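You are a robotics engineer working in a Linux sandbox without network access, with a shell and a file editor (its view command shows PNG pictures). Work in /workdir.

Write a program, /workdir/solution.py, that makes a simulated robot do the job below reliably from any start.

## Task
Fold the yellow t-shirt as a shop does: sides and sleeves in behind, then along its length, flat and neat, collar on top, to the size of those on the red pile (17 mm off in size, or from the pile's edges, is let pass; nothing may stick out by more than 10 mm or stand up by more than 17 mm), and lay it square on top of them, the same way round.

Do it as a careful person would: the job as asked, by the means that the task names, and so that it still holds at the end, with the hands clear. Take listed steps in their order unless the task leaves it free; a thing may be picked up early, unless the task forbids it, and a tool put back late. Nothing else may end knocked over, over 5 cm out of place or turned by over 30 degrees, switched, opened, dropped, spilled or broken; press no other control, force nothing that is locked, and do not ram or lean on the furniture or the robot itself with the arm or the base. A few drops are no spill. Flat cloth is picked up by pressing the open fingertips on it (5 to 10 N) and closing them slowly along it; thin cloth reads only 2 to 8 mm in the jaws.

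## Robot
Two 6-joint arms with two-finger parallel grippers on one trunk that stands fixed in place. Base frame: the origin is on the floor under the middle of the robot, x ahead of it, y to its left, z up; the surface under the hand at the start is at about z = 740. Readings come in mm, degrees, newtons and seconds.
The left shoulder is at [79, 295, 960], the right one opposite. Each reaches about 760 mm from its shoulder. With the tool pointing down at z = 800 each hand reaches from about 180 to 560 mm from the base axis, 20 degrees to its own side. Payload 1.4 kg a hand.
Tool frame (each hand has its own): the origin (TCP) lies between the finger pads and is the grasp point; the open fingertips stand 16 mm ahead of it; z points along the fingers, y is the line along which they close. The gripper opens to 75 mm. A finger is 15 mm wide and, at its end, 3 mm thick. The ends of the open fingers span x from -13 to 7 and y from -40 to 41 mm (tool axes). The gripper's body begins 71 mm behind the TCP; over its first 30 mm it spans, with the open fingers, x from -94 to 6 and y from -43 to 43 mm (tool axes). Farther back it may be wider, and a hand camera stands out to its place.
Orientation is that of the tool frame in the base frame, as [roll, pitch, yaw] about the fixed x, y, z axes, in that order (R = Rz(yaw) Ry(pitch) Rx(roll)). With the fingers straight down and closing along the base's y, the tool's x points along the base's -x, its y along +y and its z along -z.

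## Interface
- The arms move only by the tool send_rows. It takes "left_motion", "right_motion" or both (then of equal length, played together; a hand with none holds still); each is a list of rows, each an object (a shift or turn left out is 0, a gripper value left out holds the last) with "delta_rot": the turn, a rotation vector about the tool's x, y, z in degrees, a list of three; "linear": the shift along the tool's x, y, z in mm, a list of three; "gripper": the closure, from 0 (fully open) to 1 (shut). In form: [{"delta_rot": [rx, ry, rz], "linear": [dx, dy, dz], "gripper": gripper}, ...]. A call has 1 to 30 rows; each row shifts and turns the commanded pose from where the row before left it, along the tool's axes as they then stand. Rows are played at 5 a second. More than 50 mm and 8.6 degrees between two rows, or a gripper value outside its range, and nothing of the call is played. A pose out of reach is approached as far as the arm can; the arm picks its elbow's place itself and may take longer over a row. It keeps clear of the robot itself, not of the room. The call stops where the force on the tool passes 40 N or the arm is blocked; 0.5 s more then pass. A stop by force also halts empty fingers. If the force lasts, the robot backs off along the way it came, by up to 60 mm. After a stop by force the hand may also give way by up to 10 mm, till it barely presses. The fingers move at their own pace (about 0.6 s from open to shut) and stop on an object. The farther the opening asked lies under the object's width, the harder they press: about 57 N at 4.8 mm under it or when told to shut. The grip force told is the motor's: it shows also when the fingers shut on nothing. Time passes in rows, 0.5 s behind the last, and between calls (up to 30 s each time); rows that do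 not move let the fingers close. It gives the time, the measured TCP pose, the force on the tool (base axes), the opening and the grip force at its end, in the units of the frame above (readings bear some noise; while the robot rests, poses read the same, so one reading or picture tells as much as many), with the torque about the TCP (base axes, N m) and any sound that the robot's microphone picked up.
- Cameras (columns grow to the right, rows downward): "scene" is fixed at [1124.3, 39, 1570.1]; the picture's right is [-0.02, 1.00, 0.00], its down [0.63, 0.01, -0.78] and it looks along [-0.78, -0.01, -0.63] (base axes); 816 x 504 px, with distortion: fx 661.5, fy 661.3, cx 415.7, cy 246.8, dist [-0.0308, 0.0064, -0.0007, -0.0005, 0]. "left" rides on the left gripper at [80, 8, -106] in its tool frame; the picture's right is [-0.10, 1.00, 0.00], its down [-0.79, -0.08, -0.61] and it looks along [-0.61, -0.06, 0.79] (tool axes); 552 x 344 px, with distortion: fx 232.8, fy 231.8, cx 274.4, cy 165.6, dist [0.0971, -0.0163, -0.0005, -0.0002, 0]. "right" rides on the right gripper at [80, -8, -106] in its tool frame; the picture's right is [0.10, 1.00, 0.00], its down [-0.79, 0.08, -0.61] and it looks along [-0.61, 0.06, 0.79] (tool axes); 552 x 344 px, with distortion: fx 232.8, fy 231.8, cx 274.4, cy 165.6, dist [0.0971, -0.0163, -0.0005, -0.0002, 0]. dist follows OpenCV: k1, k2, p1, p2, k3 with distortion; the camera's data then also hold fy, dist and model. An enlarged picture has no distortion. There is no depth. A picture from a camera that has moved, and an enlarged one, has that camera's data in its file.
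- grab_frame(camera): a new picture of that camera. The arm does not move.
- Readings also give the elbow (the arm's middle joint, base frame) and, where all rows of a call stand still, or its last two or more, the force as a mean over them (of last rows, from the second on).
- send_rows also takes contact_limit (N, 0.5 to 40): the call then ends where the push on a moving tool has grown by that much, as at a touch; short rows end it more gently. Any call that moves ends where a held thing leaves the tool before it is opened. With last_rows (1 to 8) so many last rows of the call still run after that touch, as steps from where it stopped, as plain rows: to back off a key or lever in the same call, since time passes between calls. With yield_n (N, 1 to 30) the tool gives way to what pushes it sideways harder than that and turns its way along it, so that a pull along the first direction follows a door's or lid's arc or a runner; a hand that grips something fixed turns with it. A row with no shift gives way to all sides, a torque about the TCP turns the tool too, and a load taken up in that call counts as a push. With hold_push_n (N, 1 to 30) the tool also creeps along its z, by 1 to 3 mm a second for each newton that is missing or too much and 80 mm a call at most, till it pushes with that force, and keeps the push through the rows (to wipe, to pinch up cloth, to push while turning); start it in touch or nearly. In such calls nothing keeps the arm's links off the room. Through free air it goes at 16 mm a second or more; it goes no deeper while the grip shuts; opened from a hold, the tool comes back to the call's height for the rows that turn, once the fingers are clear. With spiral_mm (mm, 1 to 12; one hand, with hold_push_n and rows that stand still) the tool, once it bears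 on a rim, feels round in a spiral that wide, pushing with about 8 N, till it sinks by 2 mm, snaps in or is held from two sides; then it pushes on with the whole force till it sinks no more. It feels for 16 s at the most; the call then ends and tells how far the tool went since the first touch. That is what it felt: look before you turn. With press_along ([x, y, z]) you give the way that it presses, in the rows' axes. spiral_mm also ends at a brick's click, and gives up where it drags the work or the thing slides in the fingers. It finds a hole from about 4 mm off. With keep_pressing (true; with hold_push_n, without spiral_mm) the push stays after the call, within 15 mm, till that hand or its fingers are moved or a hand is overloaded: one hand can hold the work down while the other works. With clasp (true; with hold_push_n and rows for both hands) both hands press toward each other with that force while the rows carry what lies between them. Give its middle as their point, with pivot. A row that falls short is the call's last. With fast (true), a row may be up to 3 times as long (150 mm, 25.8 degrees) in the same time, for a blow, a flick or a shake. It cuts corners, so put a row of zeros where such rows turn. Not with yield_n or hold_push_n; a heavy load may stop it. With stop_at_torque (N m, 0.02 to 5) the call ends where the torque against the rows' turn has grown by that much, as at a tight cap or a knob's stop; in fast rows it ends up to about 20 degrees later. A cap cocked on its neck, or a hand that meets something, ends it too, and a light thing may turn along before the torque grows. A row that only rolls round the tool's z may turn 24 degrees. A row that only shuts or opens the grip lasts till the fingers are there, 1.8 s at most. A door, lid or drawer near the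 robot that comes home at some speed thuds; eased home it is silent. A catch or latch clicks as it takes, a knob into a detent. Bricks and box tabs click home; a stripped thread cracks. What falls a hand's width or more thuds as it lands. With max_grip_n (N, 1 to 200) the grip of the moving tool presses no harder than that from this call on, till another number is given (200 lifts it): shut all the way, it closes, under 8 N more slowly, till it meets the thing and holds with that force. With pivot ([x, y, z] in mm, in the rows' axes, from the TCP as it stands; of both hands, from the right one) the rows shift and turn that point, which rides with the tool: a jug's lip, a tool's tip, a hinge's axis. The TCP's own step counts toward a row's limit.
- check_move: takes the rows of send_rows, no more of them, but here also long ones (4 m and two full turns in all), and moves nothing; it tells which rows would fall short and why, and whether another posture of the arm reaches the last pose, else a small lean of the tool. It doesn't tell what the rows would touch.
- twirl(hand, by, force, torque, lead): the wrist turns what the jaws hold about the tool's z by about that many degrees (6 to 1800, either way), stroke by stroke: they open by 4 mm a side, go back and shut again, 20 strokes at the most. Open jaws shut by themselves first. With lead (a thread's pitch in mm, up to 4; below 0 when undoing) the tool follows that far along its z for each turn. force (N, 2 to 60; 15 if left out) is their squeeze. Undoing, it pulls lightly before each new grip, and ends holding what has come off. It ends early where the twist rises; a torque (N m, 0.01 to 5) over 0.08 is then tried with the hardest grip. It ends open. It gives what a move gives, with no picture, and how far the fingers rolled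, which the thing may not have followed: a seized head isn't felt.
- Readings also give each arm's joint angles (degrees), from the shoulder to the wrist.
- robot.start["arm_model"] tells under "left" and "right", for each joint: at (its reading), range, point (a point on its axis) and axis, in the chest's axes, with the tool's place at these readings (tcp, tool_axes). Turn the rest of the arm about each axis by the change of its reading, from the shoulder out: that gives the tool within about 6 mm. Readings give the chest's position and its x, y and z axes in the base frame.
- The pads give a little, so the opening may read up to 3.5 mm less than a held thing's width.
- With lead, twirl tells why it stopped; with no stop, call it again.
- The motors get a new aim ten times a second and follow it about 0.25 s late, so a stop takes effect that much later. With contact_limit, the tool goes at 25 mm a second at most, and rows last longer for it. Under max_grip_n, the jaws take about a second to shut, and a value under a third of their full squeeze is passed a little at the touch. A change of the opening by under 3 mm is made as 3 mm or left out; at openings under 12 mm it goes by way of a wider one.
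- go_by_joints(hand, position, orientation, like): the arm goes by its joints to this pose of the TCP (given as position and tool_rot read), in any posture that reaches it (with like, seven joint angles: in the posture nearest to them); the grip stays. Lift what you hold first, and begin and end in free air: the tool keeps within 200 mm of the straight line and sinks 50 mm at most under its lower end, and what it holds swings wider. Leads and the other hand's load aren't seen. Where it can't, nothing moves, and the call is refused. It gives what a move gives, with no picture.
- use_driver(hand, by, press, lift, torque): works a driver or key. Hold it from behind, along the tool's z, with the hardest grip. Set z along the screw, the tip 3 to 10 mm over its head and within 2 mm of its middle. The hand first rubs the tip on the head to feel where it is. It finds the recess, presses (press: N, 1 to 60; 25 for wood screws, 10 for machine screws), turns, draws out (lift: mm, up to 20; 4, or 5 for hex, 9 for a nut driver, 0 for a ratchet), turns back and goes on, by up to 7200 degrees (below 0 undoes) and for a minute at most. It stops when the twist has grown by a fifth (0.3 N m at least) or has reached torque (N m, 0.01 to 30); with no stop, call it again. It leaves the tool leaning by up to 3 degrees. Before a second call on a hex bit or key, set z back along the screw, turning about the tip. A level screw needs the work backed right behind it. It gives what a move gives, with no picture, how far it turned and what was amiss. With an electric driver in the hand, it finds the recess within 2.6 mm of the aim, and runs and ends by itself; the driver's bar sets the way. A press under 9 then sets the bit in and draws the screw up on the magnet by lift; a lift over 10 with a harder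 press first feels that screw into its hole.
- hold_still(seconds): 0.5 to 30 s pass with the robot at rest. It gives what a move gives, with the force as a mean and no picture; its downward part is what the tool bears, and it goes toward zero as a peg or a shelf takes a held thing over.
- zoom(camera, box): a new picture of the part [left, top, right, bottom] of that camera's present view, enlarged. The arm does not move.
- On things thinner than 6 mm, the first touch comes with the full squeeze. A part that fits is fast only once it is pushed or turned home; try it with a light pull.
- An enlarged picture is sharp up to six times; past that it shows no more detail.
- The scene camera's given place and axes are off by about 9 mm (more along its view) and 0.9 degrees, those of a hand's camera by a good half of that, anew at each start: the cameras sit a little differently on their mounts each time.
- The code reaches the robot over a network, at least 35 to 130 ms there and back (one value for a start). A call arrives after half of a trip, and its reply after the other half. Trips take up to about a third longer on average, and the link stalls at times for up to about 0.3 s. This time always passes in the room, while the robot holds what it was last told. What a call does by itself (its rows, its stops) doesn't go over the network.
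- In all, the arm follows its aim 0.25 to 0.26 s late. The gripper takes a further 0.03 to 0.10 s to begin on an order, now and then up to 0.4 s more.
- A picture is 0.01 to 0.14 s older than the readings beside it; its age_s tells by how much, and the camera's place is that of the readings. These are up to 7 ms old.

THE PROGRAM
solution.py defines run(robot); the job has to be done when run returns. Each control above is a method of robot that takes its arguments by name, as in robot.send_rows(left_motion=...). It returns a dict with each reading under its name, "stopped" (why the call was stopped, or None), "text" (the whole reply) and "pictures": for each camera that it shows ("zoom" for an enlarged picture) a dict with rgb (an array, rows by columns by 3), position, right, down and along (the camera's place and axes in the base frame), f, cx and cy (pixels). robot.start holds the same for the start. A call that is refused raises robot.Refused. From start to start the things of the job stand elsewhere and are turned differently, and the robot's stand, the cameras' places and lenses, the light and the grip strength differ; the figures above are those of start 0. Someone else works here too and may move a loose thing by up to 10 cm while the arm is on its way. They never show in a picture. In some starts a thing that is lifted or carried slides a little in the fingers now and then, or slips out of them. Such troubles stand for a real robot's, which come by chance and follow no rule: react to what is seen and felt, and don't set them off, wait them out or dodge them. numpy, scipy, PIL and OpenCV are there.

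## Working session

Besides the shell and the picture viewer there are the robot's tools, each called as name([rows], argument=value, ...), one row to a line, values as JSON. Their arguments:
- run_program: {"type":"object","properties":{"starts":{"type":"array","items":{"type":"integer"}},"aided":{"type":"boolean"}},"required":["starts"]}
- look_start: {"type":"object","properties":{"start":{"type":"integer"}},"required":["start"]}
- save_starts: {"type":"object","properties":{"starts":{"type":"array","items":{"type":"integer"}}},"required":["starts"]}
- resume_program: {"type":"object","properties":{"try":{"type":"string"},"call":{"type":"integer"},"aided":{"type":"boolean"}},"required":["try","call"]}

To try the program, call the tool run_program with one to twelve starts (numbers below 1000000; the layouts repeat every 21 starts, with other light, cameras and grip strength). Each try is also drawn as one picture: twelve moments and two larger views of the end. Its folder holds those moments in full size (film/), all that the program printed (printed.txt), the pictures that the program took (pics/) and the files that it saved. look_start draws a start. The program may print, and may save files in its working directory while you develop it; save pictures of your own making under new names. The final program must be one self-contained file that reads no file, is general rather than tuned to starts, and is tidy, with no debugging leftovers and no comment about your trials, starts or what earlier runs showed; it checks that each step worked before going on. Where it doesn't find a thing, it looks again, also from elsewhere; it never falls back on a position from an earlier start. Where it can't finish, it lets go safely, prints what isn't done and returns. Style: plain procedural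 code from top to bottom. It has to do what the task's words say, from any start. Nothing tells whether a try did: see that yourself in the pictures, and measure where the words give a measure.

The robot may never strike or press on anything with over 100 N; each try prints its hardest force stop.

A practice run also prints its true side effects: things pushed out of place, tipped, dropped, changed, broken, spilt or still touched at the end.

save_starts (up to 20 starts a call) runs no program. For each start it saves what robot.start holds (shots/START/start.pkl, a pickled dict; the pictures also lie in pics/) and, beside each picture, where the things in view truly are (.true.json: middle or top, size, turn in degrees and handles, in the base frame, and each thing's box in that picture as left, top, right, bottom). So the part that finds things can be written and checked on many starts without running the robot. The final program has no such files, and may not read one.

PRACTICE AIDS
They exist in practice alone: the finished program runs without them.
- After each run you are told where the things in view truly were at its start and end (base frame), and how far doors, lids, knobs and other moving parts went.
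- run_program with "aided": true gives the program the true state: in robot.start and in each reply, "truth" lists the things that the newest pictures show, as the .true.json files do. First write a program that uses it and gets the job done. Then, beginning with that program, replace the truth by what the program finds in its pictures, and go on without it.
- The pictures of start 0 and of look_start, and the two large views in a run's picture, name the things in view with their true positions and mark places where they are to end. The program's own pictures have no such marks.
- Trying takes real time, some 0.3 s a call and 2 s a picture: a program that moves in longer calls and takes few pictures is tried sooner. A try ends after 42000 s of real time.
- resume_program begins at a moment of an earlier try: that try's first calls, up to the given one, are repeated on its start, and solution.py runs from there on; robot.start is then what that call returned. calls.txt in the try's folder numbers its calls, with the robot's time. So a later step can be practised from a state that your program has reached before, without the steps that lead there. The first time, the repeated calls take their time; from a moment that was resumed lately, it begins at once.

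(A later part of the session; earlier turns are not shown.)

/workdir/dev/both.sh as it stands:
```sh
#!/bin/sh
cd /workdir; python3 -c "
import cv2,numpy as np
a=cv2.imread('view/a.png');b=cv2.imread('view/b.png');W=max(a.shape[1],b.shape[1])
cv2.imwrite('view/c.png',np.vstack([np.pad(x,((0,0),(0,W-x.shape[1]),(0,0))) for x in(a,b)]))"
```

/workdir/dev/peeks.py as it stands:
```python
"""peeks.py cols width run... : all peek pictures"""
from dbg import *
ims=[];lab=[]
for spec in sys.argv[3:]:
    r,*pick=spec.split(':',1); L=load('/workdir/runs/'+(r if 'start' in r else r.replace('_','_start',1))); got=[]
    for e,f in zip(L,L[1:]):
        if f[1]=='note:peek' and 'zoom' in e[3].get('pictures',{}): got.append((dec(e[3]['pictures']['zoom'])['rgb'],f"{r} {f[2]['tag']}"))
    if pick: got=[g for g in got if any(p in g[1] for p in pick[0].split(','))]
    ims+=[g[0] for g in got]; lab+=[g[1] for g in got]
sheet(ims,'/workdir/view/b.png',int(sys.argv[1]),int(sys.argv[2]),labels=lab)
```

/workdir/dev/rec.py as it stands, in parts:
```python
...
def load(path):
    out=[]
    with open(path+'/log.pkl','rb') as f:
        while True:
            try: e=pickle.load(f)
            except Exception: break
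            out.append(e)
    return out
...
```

View /workdir/view/a.png

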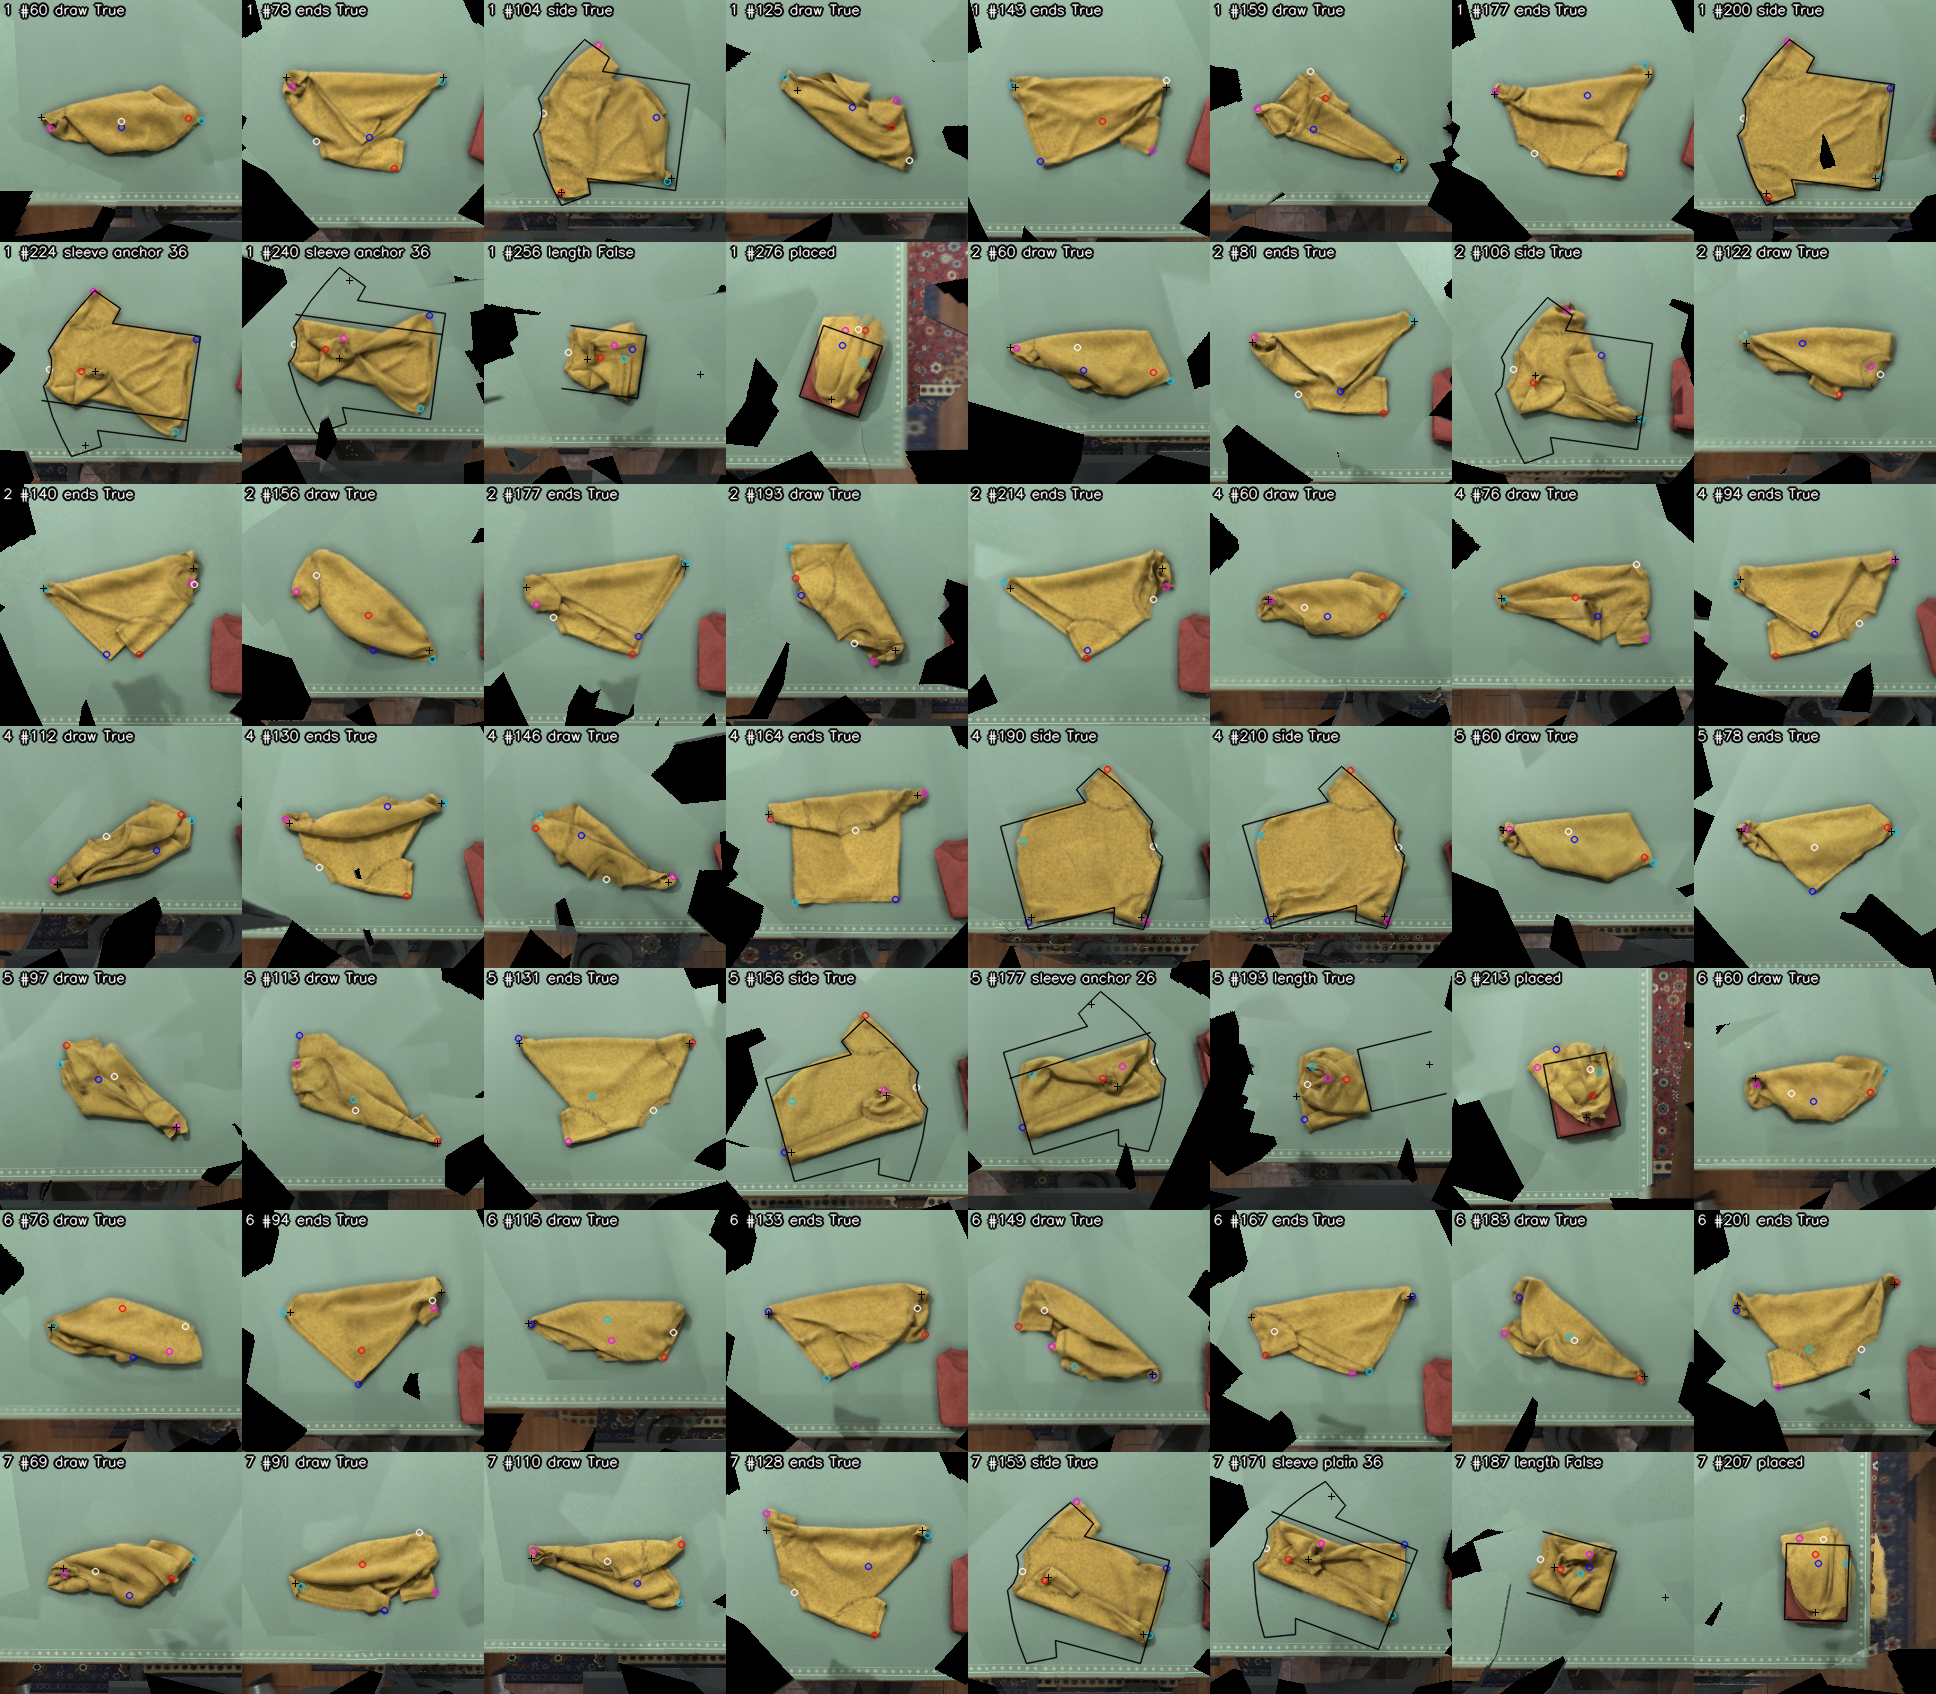

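```bash
cd /workdir; dev/py dev/show.py 010 8 9 10 12 15 18 k=0: cols=9 size=640 res=2.95
```

```text
(no output)
```

View /workdir/view/a.png

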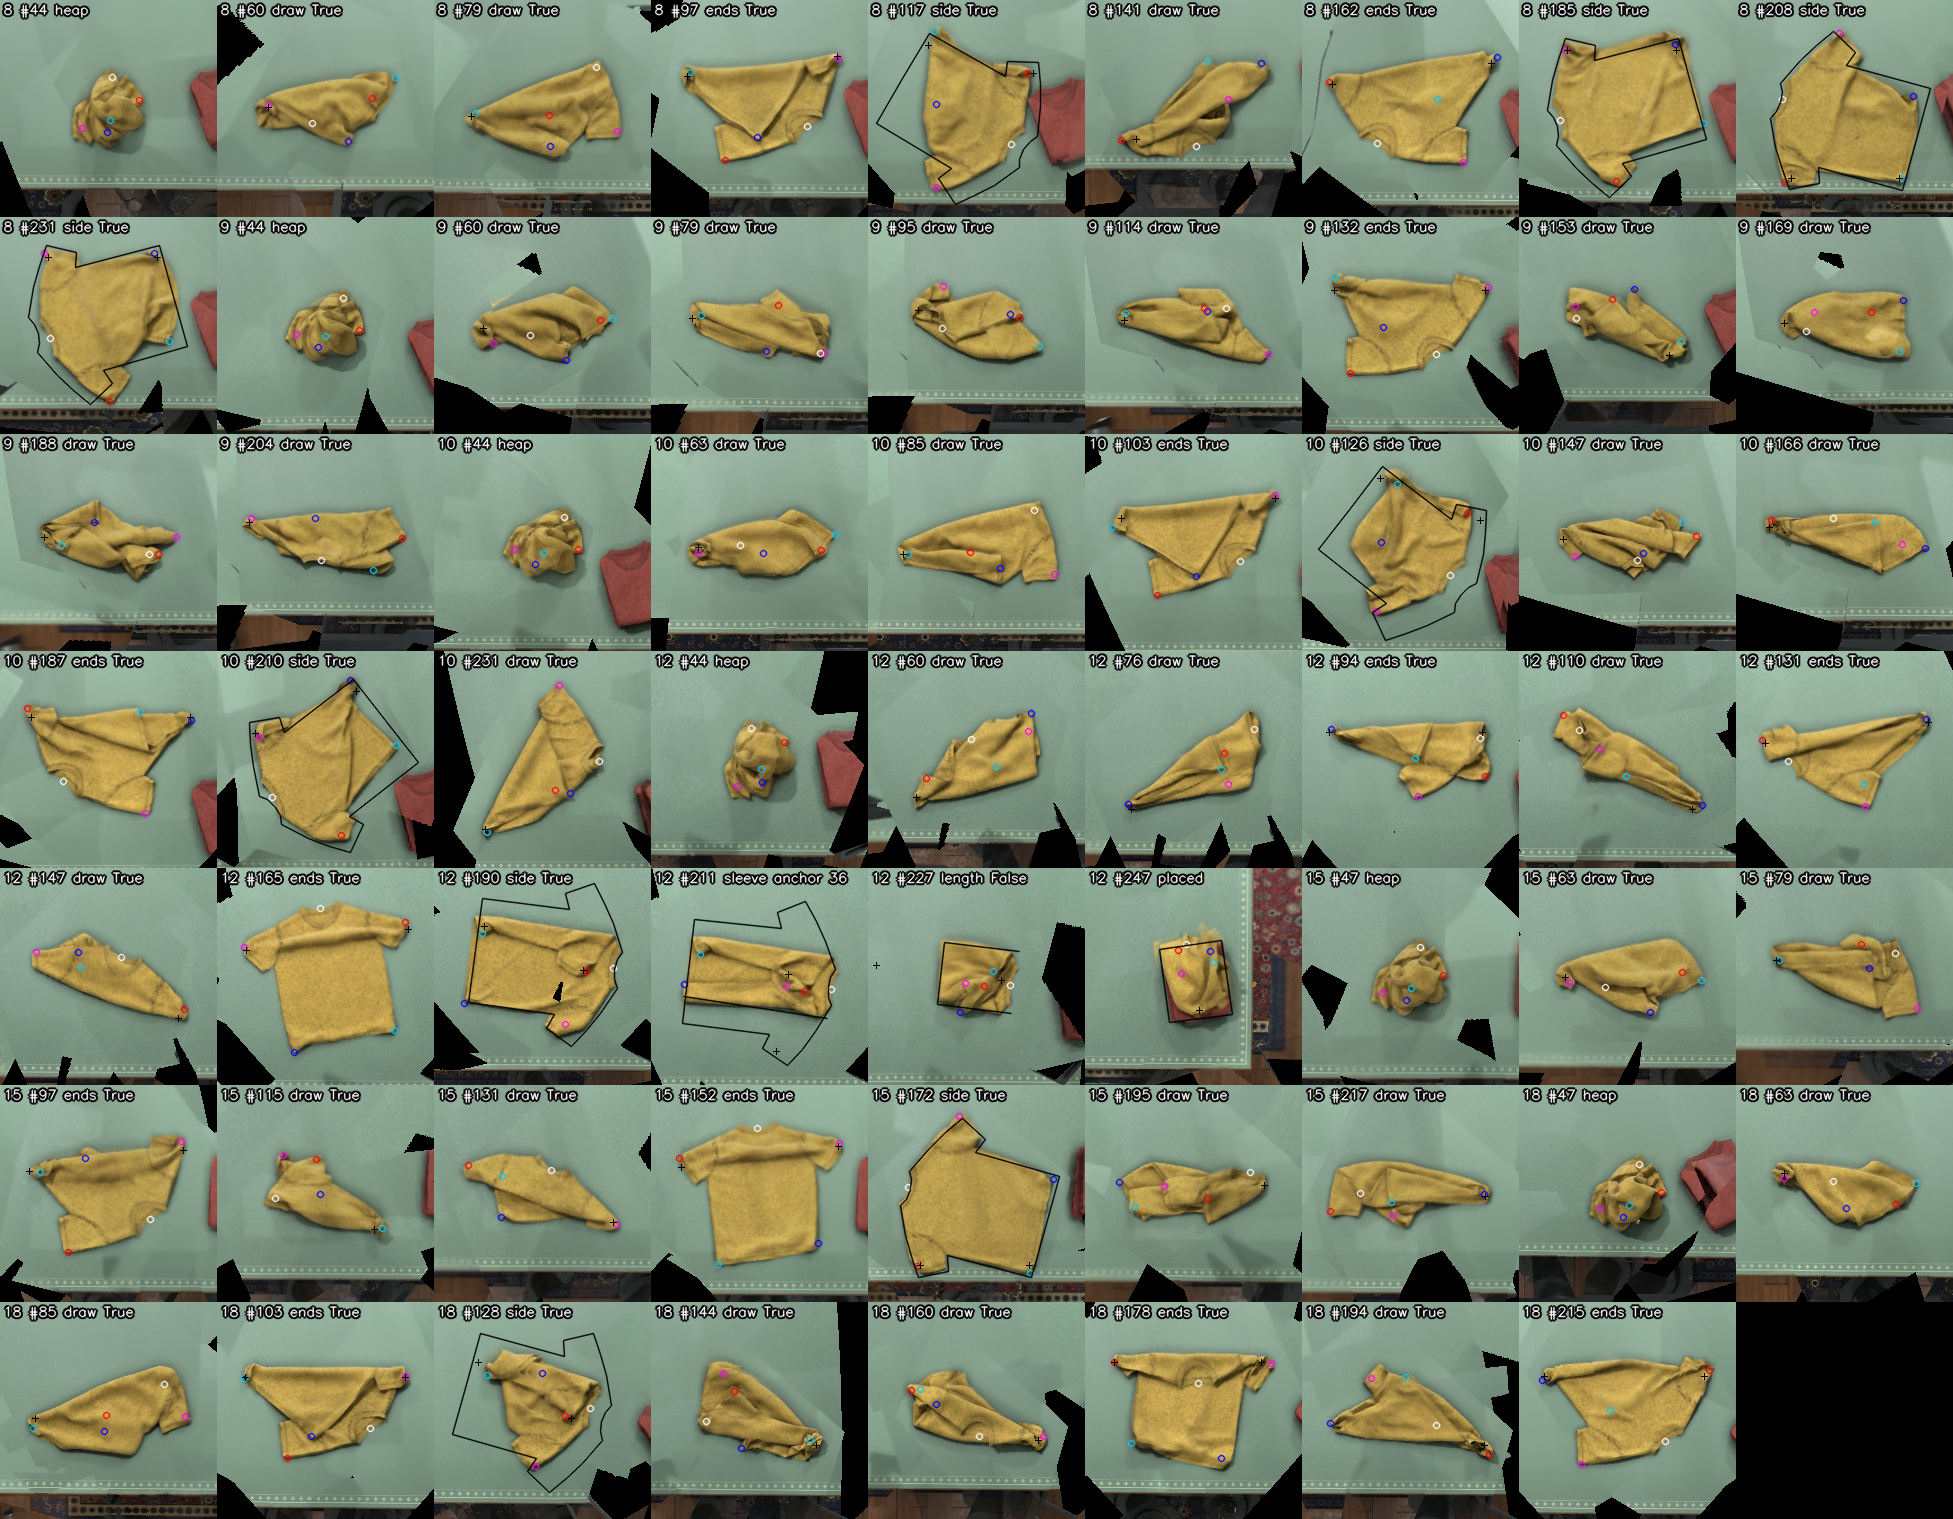

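```bash
cd /workdir; grep -v '^  #' runs/012_start12/printed.txt | cut -c1-330; cat > dev/v.py <<'E'
from dbg import *
L=load('/workdir/runs/012_start12')
for n,name,k,d in L:
    if 'right_position' in d and n>55:
        r=[t for t in d.get('truth') or [] if 'red' in t['name']]; y=[t for t in d.get('truth') or [] if 'yellow' in t['name']]
        print(n,name,d['time_s'],d['right_position'],d['right_force'],d['right_gripper_width'],[(t['centre'],t['yaw']) for t in r],[(t['centre'],t['top_z']) for t in y])
    elif n>55 and d.get('truth'): print(n,name,[(t['name'][:8],t['centre'],t.get('yaw')) for t in d['truth']])
E
dev/py dev/v.py | cut -c1-250; dev/py dev/peeks.py 4 480 012_12; dev/py dev/show.py 012 k=1: cols=6 size=480 res=1.5; dev/both.sh
```

```text
wall start 23:19:27
variant 0
LOOK before area 115428 {'name': 'yellow t-shirt', 'centre': [507.0, 23.0, 745.0], 'corners': [[598.0, -181.0, 746.0], [653.0, 235.0, 753.0], [402.0, 264.0, 744.0], [334.0, -92.0, 745.0]], 'top_z': 769.0, 'own_corners': [[402.0, 264.0, 744.0], [608.0, 211.0, 746.0], [497.0, -97.0, 754.0], [340.0, -33.0, 741.0]], 'lies_open': 0.7
  plan right strain 1.1 [335.8   9.  739.5] jaws -66 -> [533.2 -20.9 757.5] back lean 2 side 25
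  plan left strain 1.1 [413.8 247.2 740.7] jaws -41 -> [529.1 229.8 757.5] back lean -0 side -0
  got right [ 0.9 -3.9  1.9] 3.8
  got left [ 0.5 -0.4  0.2] 1.9
  laid right [3.3 1.6 8.6]
  laid left [2.8 2.3 2.8]
  ok True
LOOK side area 62388 {'name': 'yellow t-shirt', 'centre': [503.0, 4.0, 749.0], 'corners': [[546.0, -205.0, 746.0], [635.0, 209.0, 754.0], [469.0, 244.0, 743.0], [398.0, -185.0, 742.0]], 'top_z': 786.0, 'own_corners': [[536.0, 221.0, 763.0], [590.0, 189.0, 746.0], [454.0, -112.0, 754.0], [425.0, -13.0, 765.0]], 'lies_open': 0.52,
STRIP [496.6   2.8 256.3] [397.8 156.2]
  slide strain 1.1119965380511756
  slid right [-4.2  0.2 -1.3] way [ 0.3 -1.   0. ] twist 0.138998341178204 [5.3, 2.4, 0.1]
  slid left [-6.1 -4.9 -4.7] way [ 0.3 -1.   0. ] twist -0.3194850597496097 [-6.6, 5.5, 2.4]
LOOK slid area 75480 {'name': 'yellow t-shirt', 'centre': [469.0, -44.0, 748.0], 'corners': [[381.0, -239.0, 746.0], [694.0, 49.0, 754.0], [576.0, 170.0, 742.0], [277.0, -83.0, 748.0]], 'top_z': 787.0, 'own_corners': [[621.0, 113.0, 764.0], [647.0, 58.0, 746.0], [361.0, -109.0, 754.0], [394.0, -13.0, 766.0]], 'lies_open': 0.52, 
STRIP [479.9 -42.4 221.1] [432.5 176.2]
  plan right strain 1.7 [ 384.4 -222.5  740.7] jaws 47 -> [684.3  39.6 761.5] back lean -44 side -9
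  plan left strain 1.7 [294.3 -90.1 741.9] jaws -63 -> [565.1 146.6 761.5] back lean 10 side -23
  got right [-1.4  3.3  0.9] 3.1
  got left [0.  1.9 0.1] 3.6
  laid right [16.5  7.2 41.7]
  laid left [ 1.  -1.5  6.1]
  ok True
LOOK length area 45092 {'name': 'yellow t-shirt', 'centre': [591.0, 62.0, 753.0], 'corners': [[588.0, -77.0, 755.0], [742.0, 74.0, 747.0], [582.0, 215.0, 751.0], [463.0, 45.0, 760.0]], 'top_z': 779.0, 'own_corners': [[627.0, 113.0, 752.0], [652.0, 53.0, 745.0], [625.0, 118.0, 761.0], [537.0, 148.0, 741.0]], 'lies_open': 0.31, 'n
PACK [600.2  68.2 409.1] [243.8 192.1]
  climb right 0.6241922755043812
  got [-2.2  6.8  2.3] 6.1
  laid [6.7 7.7 2.9] 5.0
LOOK on pile area 44024 {'name': 'yellow t-shirt', 'centre': [440.0, -397.0, 787.0], 'corners': [[428.0, -530.0, 797.0], [587.0, -391.0, 768.0], [444.0, -254.0, 757.0], [314.0, -409.0, 795.0]], 'top_z': 814.0, 'own_corners': [[475.0, -348.0, 783.0], [482.0, -391.0, 788.0], [471.0, -340.0, 792.0], [395.0, -315.0, 751.0]], 'lies_o
ON [ 442.3 -410.4   48.8] (245.36154174804688, 208.88021850585938) [{'name': 'folded red t-shirt', 'centre': [447.0, -470.0, 771.0], 'size': [189.0, 229.0, 21.0], 'yaw': -78.0, 'tilt': 0, 'foot_top_z': [761.0, 782.0]}]
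  slide strain 0.12733004339438617
  slid right [ 5.3  2.3 -1.2] way [0.9 0.5 0. ] twist 0.22323795540752492 [-4.9, 1.4, 0.7]
LOOK turned area 42024 {'name': 'yellow t-shirt', 'centre': [441.0, -396.0, 786.0], 'corners': [[428.0, -528.0, 797.0], [589.0, -395.0, 766.0], [447.0, -253.0, 750.0], [315.0, -407.0, 797.0]], 'top_z': 815.0, 'own_corners': [[476.0, -347.0, 778.0], [482.0, -390.0, 787.0], [473.0, -337.0, 785.0], [395.0, -315.0, 750.0]], 'lies_op
END [{'name': 'folded red t-shirt', 'centre': [447.0, -470.0, 771.0], 'size': [189.0, 229.0, 21.0], 'yaw': -78.0, 'tilt': 0, 'foot_top_z': [761.0, 782.0]}]
PLACED [-13.8   0.7] 40.55940012251719 [228.2 194.4]
cpu 7.302226862 23:33:25
                                                                                                                                                                                                                                                                                                                                          
56 send_rows 269.3 [696.2, 57.2, 832.7] [-7.3, -3.6, 0.9] 30.0 [] [([601.0, 63.0, 754.0], 785.0)]
57 send_rows 273.1 [484.0, -89.2, 1092.2] [1.4, -0.2, 1.3] 74.5 [] [([591.0, 62.0, 753.0], 779.0)]
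58 go_by_joints 273.9 [484.0, -89.1, 1092.3] [4.2, -0.2, 3.6] 74.5 [] [([591.0, 62.0, 753.0], 779.0)]
59 go_by_joints 274.7 [480.9, -95.6, 1081.8] [0.8, 0.3, 0.4] 74.5 [([466.0, -403.0, 771.0], -81.0), ([466.0, -394.0, 750.0], -84.0)] [([591.0, 62.0, 753.0], 779.0)]
60 grab_frame [('yellow t', [591.0, 62.0, 753.0], None), ('folded r', [466.0, -403.0, 771.0], -81.0), ('folded r', [466.0, -394.0, 750.0], -84.0)]
61 grab_frame [('yellow t', [591.0, 62.0, 753.0], None), ('folded r', [466.0, -403.0, 771.0], -81.0), ('folded r', [466.0, -394.0, 750.0], -84.0)]
62 grab_frame [('yellow t', [591.0, 62.0, 753.0], None), ('folded r', [466.0, -403.0, 771.0], -81.0), ('folded r', [466.0, -394.0, 750.0], -84.0)]
63 send_rows 279.1 [514.2, -70.1, 1161.5] [5.9, 2.1, 3.6] 74.5 [] [([591.0, 62.0, 753.0], 779.0)]
64 grab_frame [('yellow t', [591.0, 62.0, 753.0], None)]
65 grab_frame [('yellow t', [591.0, 62.0, 753.0], None)]
66 zoom [('yellow t', [591.0, 62.0, 753.0], None)]
67 send_rows 283.0 [578.5, -47.7, 905.1] [-5.8, -2.1, -0.9] 35.7 [([466.0, -403.0, 771.0], -81.0), ([466.0, -394.0, 750.0], -84.0)] [([591.0, 62.0, 753.0], 779.0)]
68 send_rows 285.7 [576.7, -41.6, 774.1] [1.0, 1.1, 8.5] 6.1 [([466.0, -394.0, 750.0], -84.0), ([466.0, -403.0, 771.0], -81.0)] [([591.0, 58.0, 752.0], 779.0)]
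69 grab_frame [('yellow t', [591.0, 58.0, 752.0], None), ('folded r', [466.0, -394.0, 750.0], -84.0), ('folded r', [466.0, -403.0, 771.0], -81.0)]
70 send_rows 288.2 [497.7, -254.2, 822.6] [4.0, 1.8, -2.8] 5.0 [([466.0, -403.0, 771.0], -81.0), ([466.0, -394.0, 750.0], -84.0)] [([523.0, -170.0, 758.0], 815.0)]
71 zoom [('yellow t', [523.0, -170.0, 758.0], None), ('folded r', [466.0, -403.0, 771.0], -81.0), ('folded r', [466.0, -394.0, 750.0], -84.0)]
72 send_rows 289.6 [462.8, -377.1, 821.4] [4.0, 1.0, -0.6] 5.0 [([466.0, -403.0, 771.0], -81.0), ([466.0, -394.0, 750.0], -84.0)] [([478.0, -280.0, 770.0], 813.0)]
73 zoom [('yellow t', [478.0, -280.0, 771.0], None), ('folded r', [466.0, -403.0, 771.0], -81.0), ('folded r', [466.0, -394.0, 750.0], -84.0)]
74 send_rows 291.1 [421.4, -506.1, 818.8] [-0.7, 1.0, 2.2] 5.0 [([447.0, -470.0, 771.0], -78.0), ([464.0, -400.0, 750.0], -84.0)] [([440.0, -398.0, 787.0], 812.0)]
75 zoom [('yellow t', [440.0, -398.0, 787.0], None), ('folded r', [447.0, -470.0, 771.0], -78.0), ('folded r', [464.0, -400.0, 750.0], -84.0)]
76 grab_frame [('yellow t', [440.0, -398.0, 787.0], None), ('folded r', [447.0, -470.0, 771.0], -78.0), ('folded r', [464.0, -400.0, 750.0], -84.0)]
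77 send_rows 292.8 [418.4, -512.4, 982.9] [-2.7, 0.8, -1.6] 39.9 [([447.0, -470.0, 771.0], -78.0), ([464.0, -400.0, 750.0], -84.0)] [([440.0, -397.0, 787.0], 814.0)]
78 send_rows 295.0 [443.7, -420.2, 1119.5] [0.4, -0.8, 1.1] 75.0 [([447.0, -470.0, 771.0], -78.0), ([464.0, -400.0, 750.0], -84.0)] [([440.0, -397.0, 787.0], 814.0)]
79 grab_frame [('yellow t', [440.0, -397.0, 787.0], None), ('folded r', [447.0, -470.0, 771.0], -78.0), ('folded r', [464.0, -400.0, 750.0], -84.0)]
80 grab_frame [('yellow t', [440.0, -397.0, 787.0], None), ('folded r', [447.0, -470.0, 771.0], -78.0), ('folded r', [464.0, -400.0, 750.0], -84.0)]
81 grab_frame [('yellow t', [440.0, -397.0, 787.0], None), ('folded r', [447.0, -470.0, 771.0], -78.0), ('folded r', [464.0, -400.0, 750.0], -84.0)]
82 send_rows 298.4 [464.3, -334.3, 1216.6] [2.6, -0.4, 3.3] 75.0 [([447.0, -470.0, 771.0], -78.0)] [([440.0, -397.0, 787.0], 814.0)]
83 grab_frame [('yellow t', [440.0, -397.0, 787.0], None), ('folded r', [447.0, -470.0, 771.0], -78.0)]
84 grab_frame [('yellow t', [440.0, -397.0, 787.0], None), ('folded r', [447.0, -470.0, 771.0], -78.0)]
85 zoom [('yellow t', [440.0, -397.0, 787.0], None), ('folded r', [447.0, -470.0, 771.0], -78.0)]
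86 send_rows 302.0 [448.5, -419.7, 946.4] [-2.2, 0.1, -1.3] 75.0 [([447.0, -470.0, 771.0], -78.0), ([464.0, -400.0, 750.0], -84.0)] [([440.0, -397.0, 787.0], 814.0)]
87 send_rows 304.3 [470.3, -408.4, 812.0] [-4.9, 1.4, 0.7] 75.0 [([464.0, -400.0, 750.0], -84.0), ([447.0, -470.0, 771.0], -78.0)] [([441.0, -396.0, 786.0], 815.0)]
88 grab_frame [('yellow t', [441.0, -396.0, 786.0], None), ('folded r', [464.0, -400.0, 750.0], -84.0), ('folded r', [447.0, -470.0, 771.0], -78.0)]
89 send_rows 305.8 [470.6, -409.4, 974.2] [-3.9, 2.6, -1.7] 75.0 [([447.0, -470.0, 771.0], -78.0), ([464.0, -400.0, 750.0], -84.0)] [([441.0, -396.0, 786.0], 815.0)]
90 send_rows 308.1 [442.5, -420.2, 1120.0] [-0.9, -0.8, -1.7] 75.0 [([447.0, -470.0, 771.0], -78.0), ([464.0, -400.0, 750.0], -84.0)] [([441.0, -396.0, 786.0], 815.0)]
91 grab_frame [('yellow t', [441.0, -396.0, 786.0], None), ('folded r', [447.0, -470.0, 771.0], -78.0), ('folded r', [464.0, -400.0, 750.0], -84.0)]
92 grab_frame [('yellow t', [441.0, -396.0, 786.0], None), ('folded r', [447.0, -470.0, 771.0], -78.0), ('folded r', [464.0, -400.0, 750.0], -84.0)]
93 grab_frame [('yellow t', [441.0, -396.0, 786.0], None), ('folded r', [447.0, -470.0, 771.0], -78.0), ('folded r', [464.0, -400.0, 750.0], -84.0)]
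94 send_rows 311.7 [464.3, -333.8, 1217.2] [1.6, 0.1, 2.0] 75.0 [([447.0, -470.0, 771.0], -78.0)] [([441.0, -396.0, 786.0], 815.0)]
95 grab_frame [('yellow t', [441.0, -396.0, 786.0], None), ('folded r', [447.0, -470.0, 771.0], -78.0)]
96 grab_frame [('yellow t', [441.0, -396.0, 786.0], None), ('folded r', [447.0, -470.0, 771.0], -78.0)]
97 zoom [('yellow t', [441.0, -396.0, 786.0], None), ('folded r', [447.0, -470.0, 771.0], -78.0)]
```

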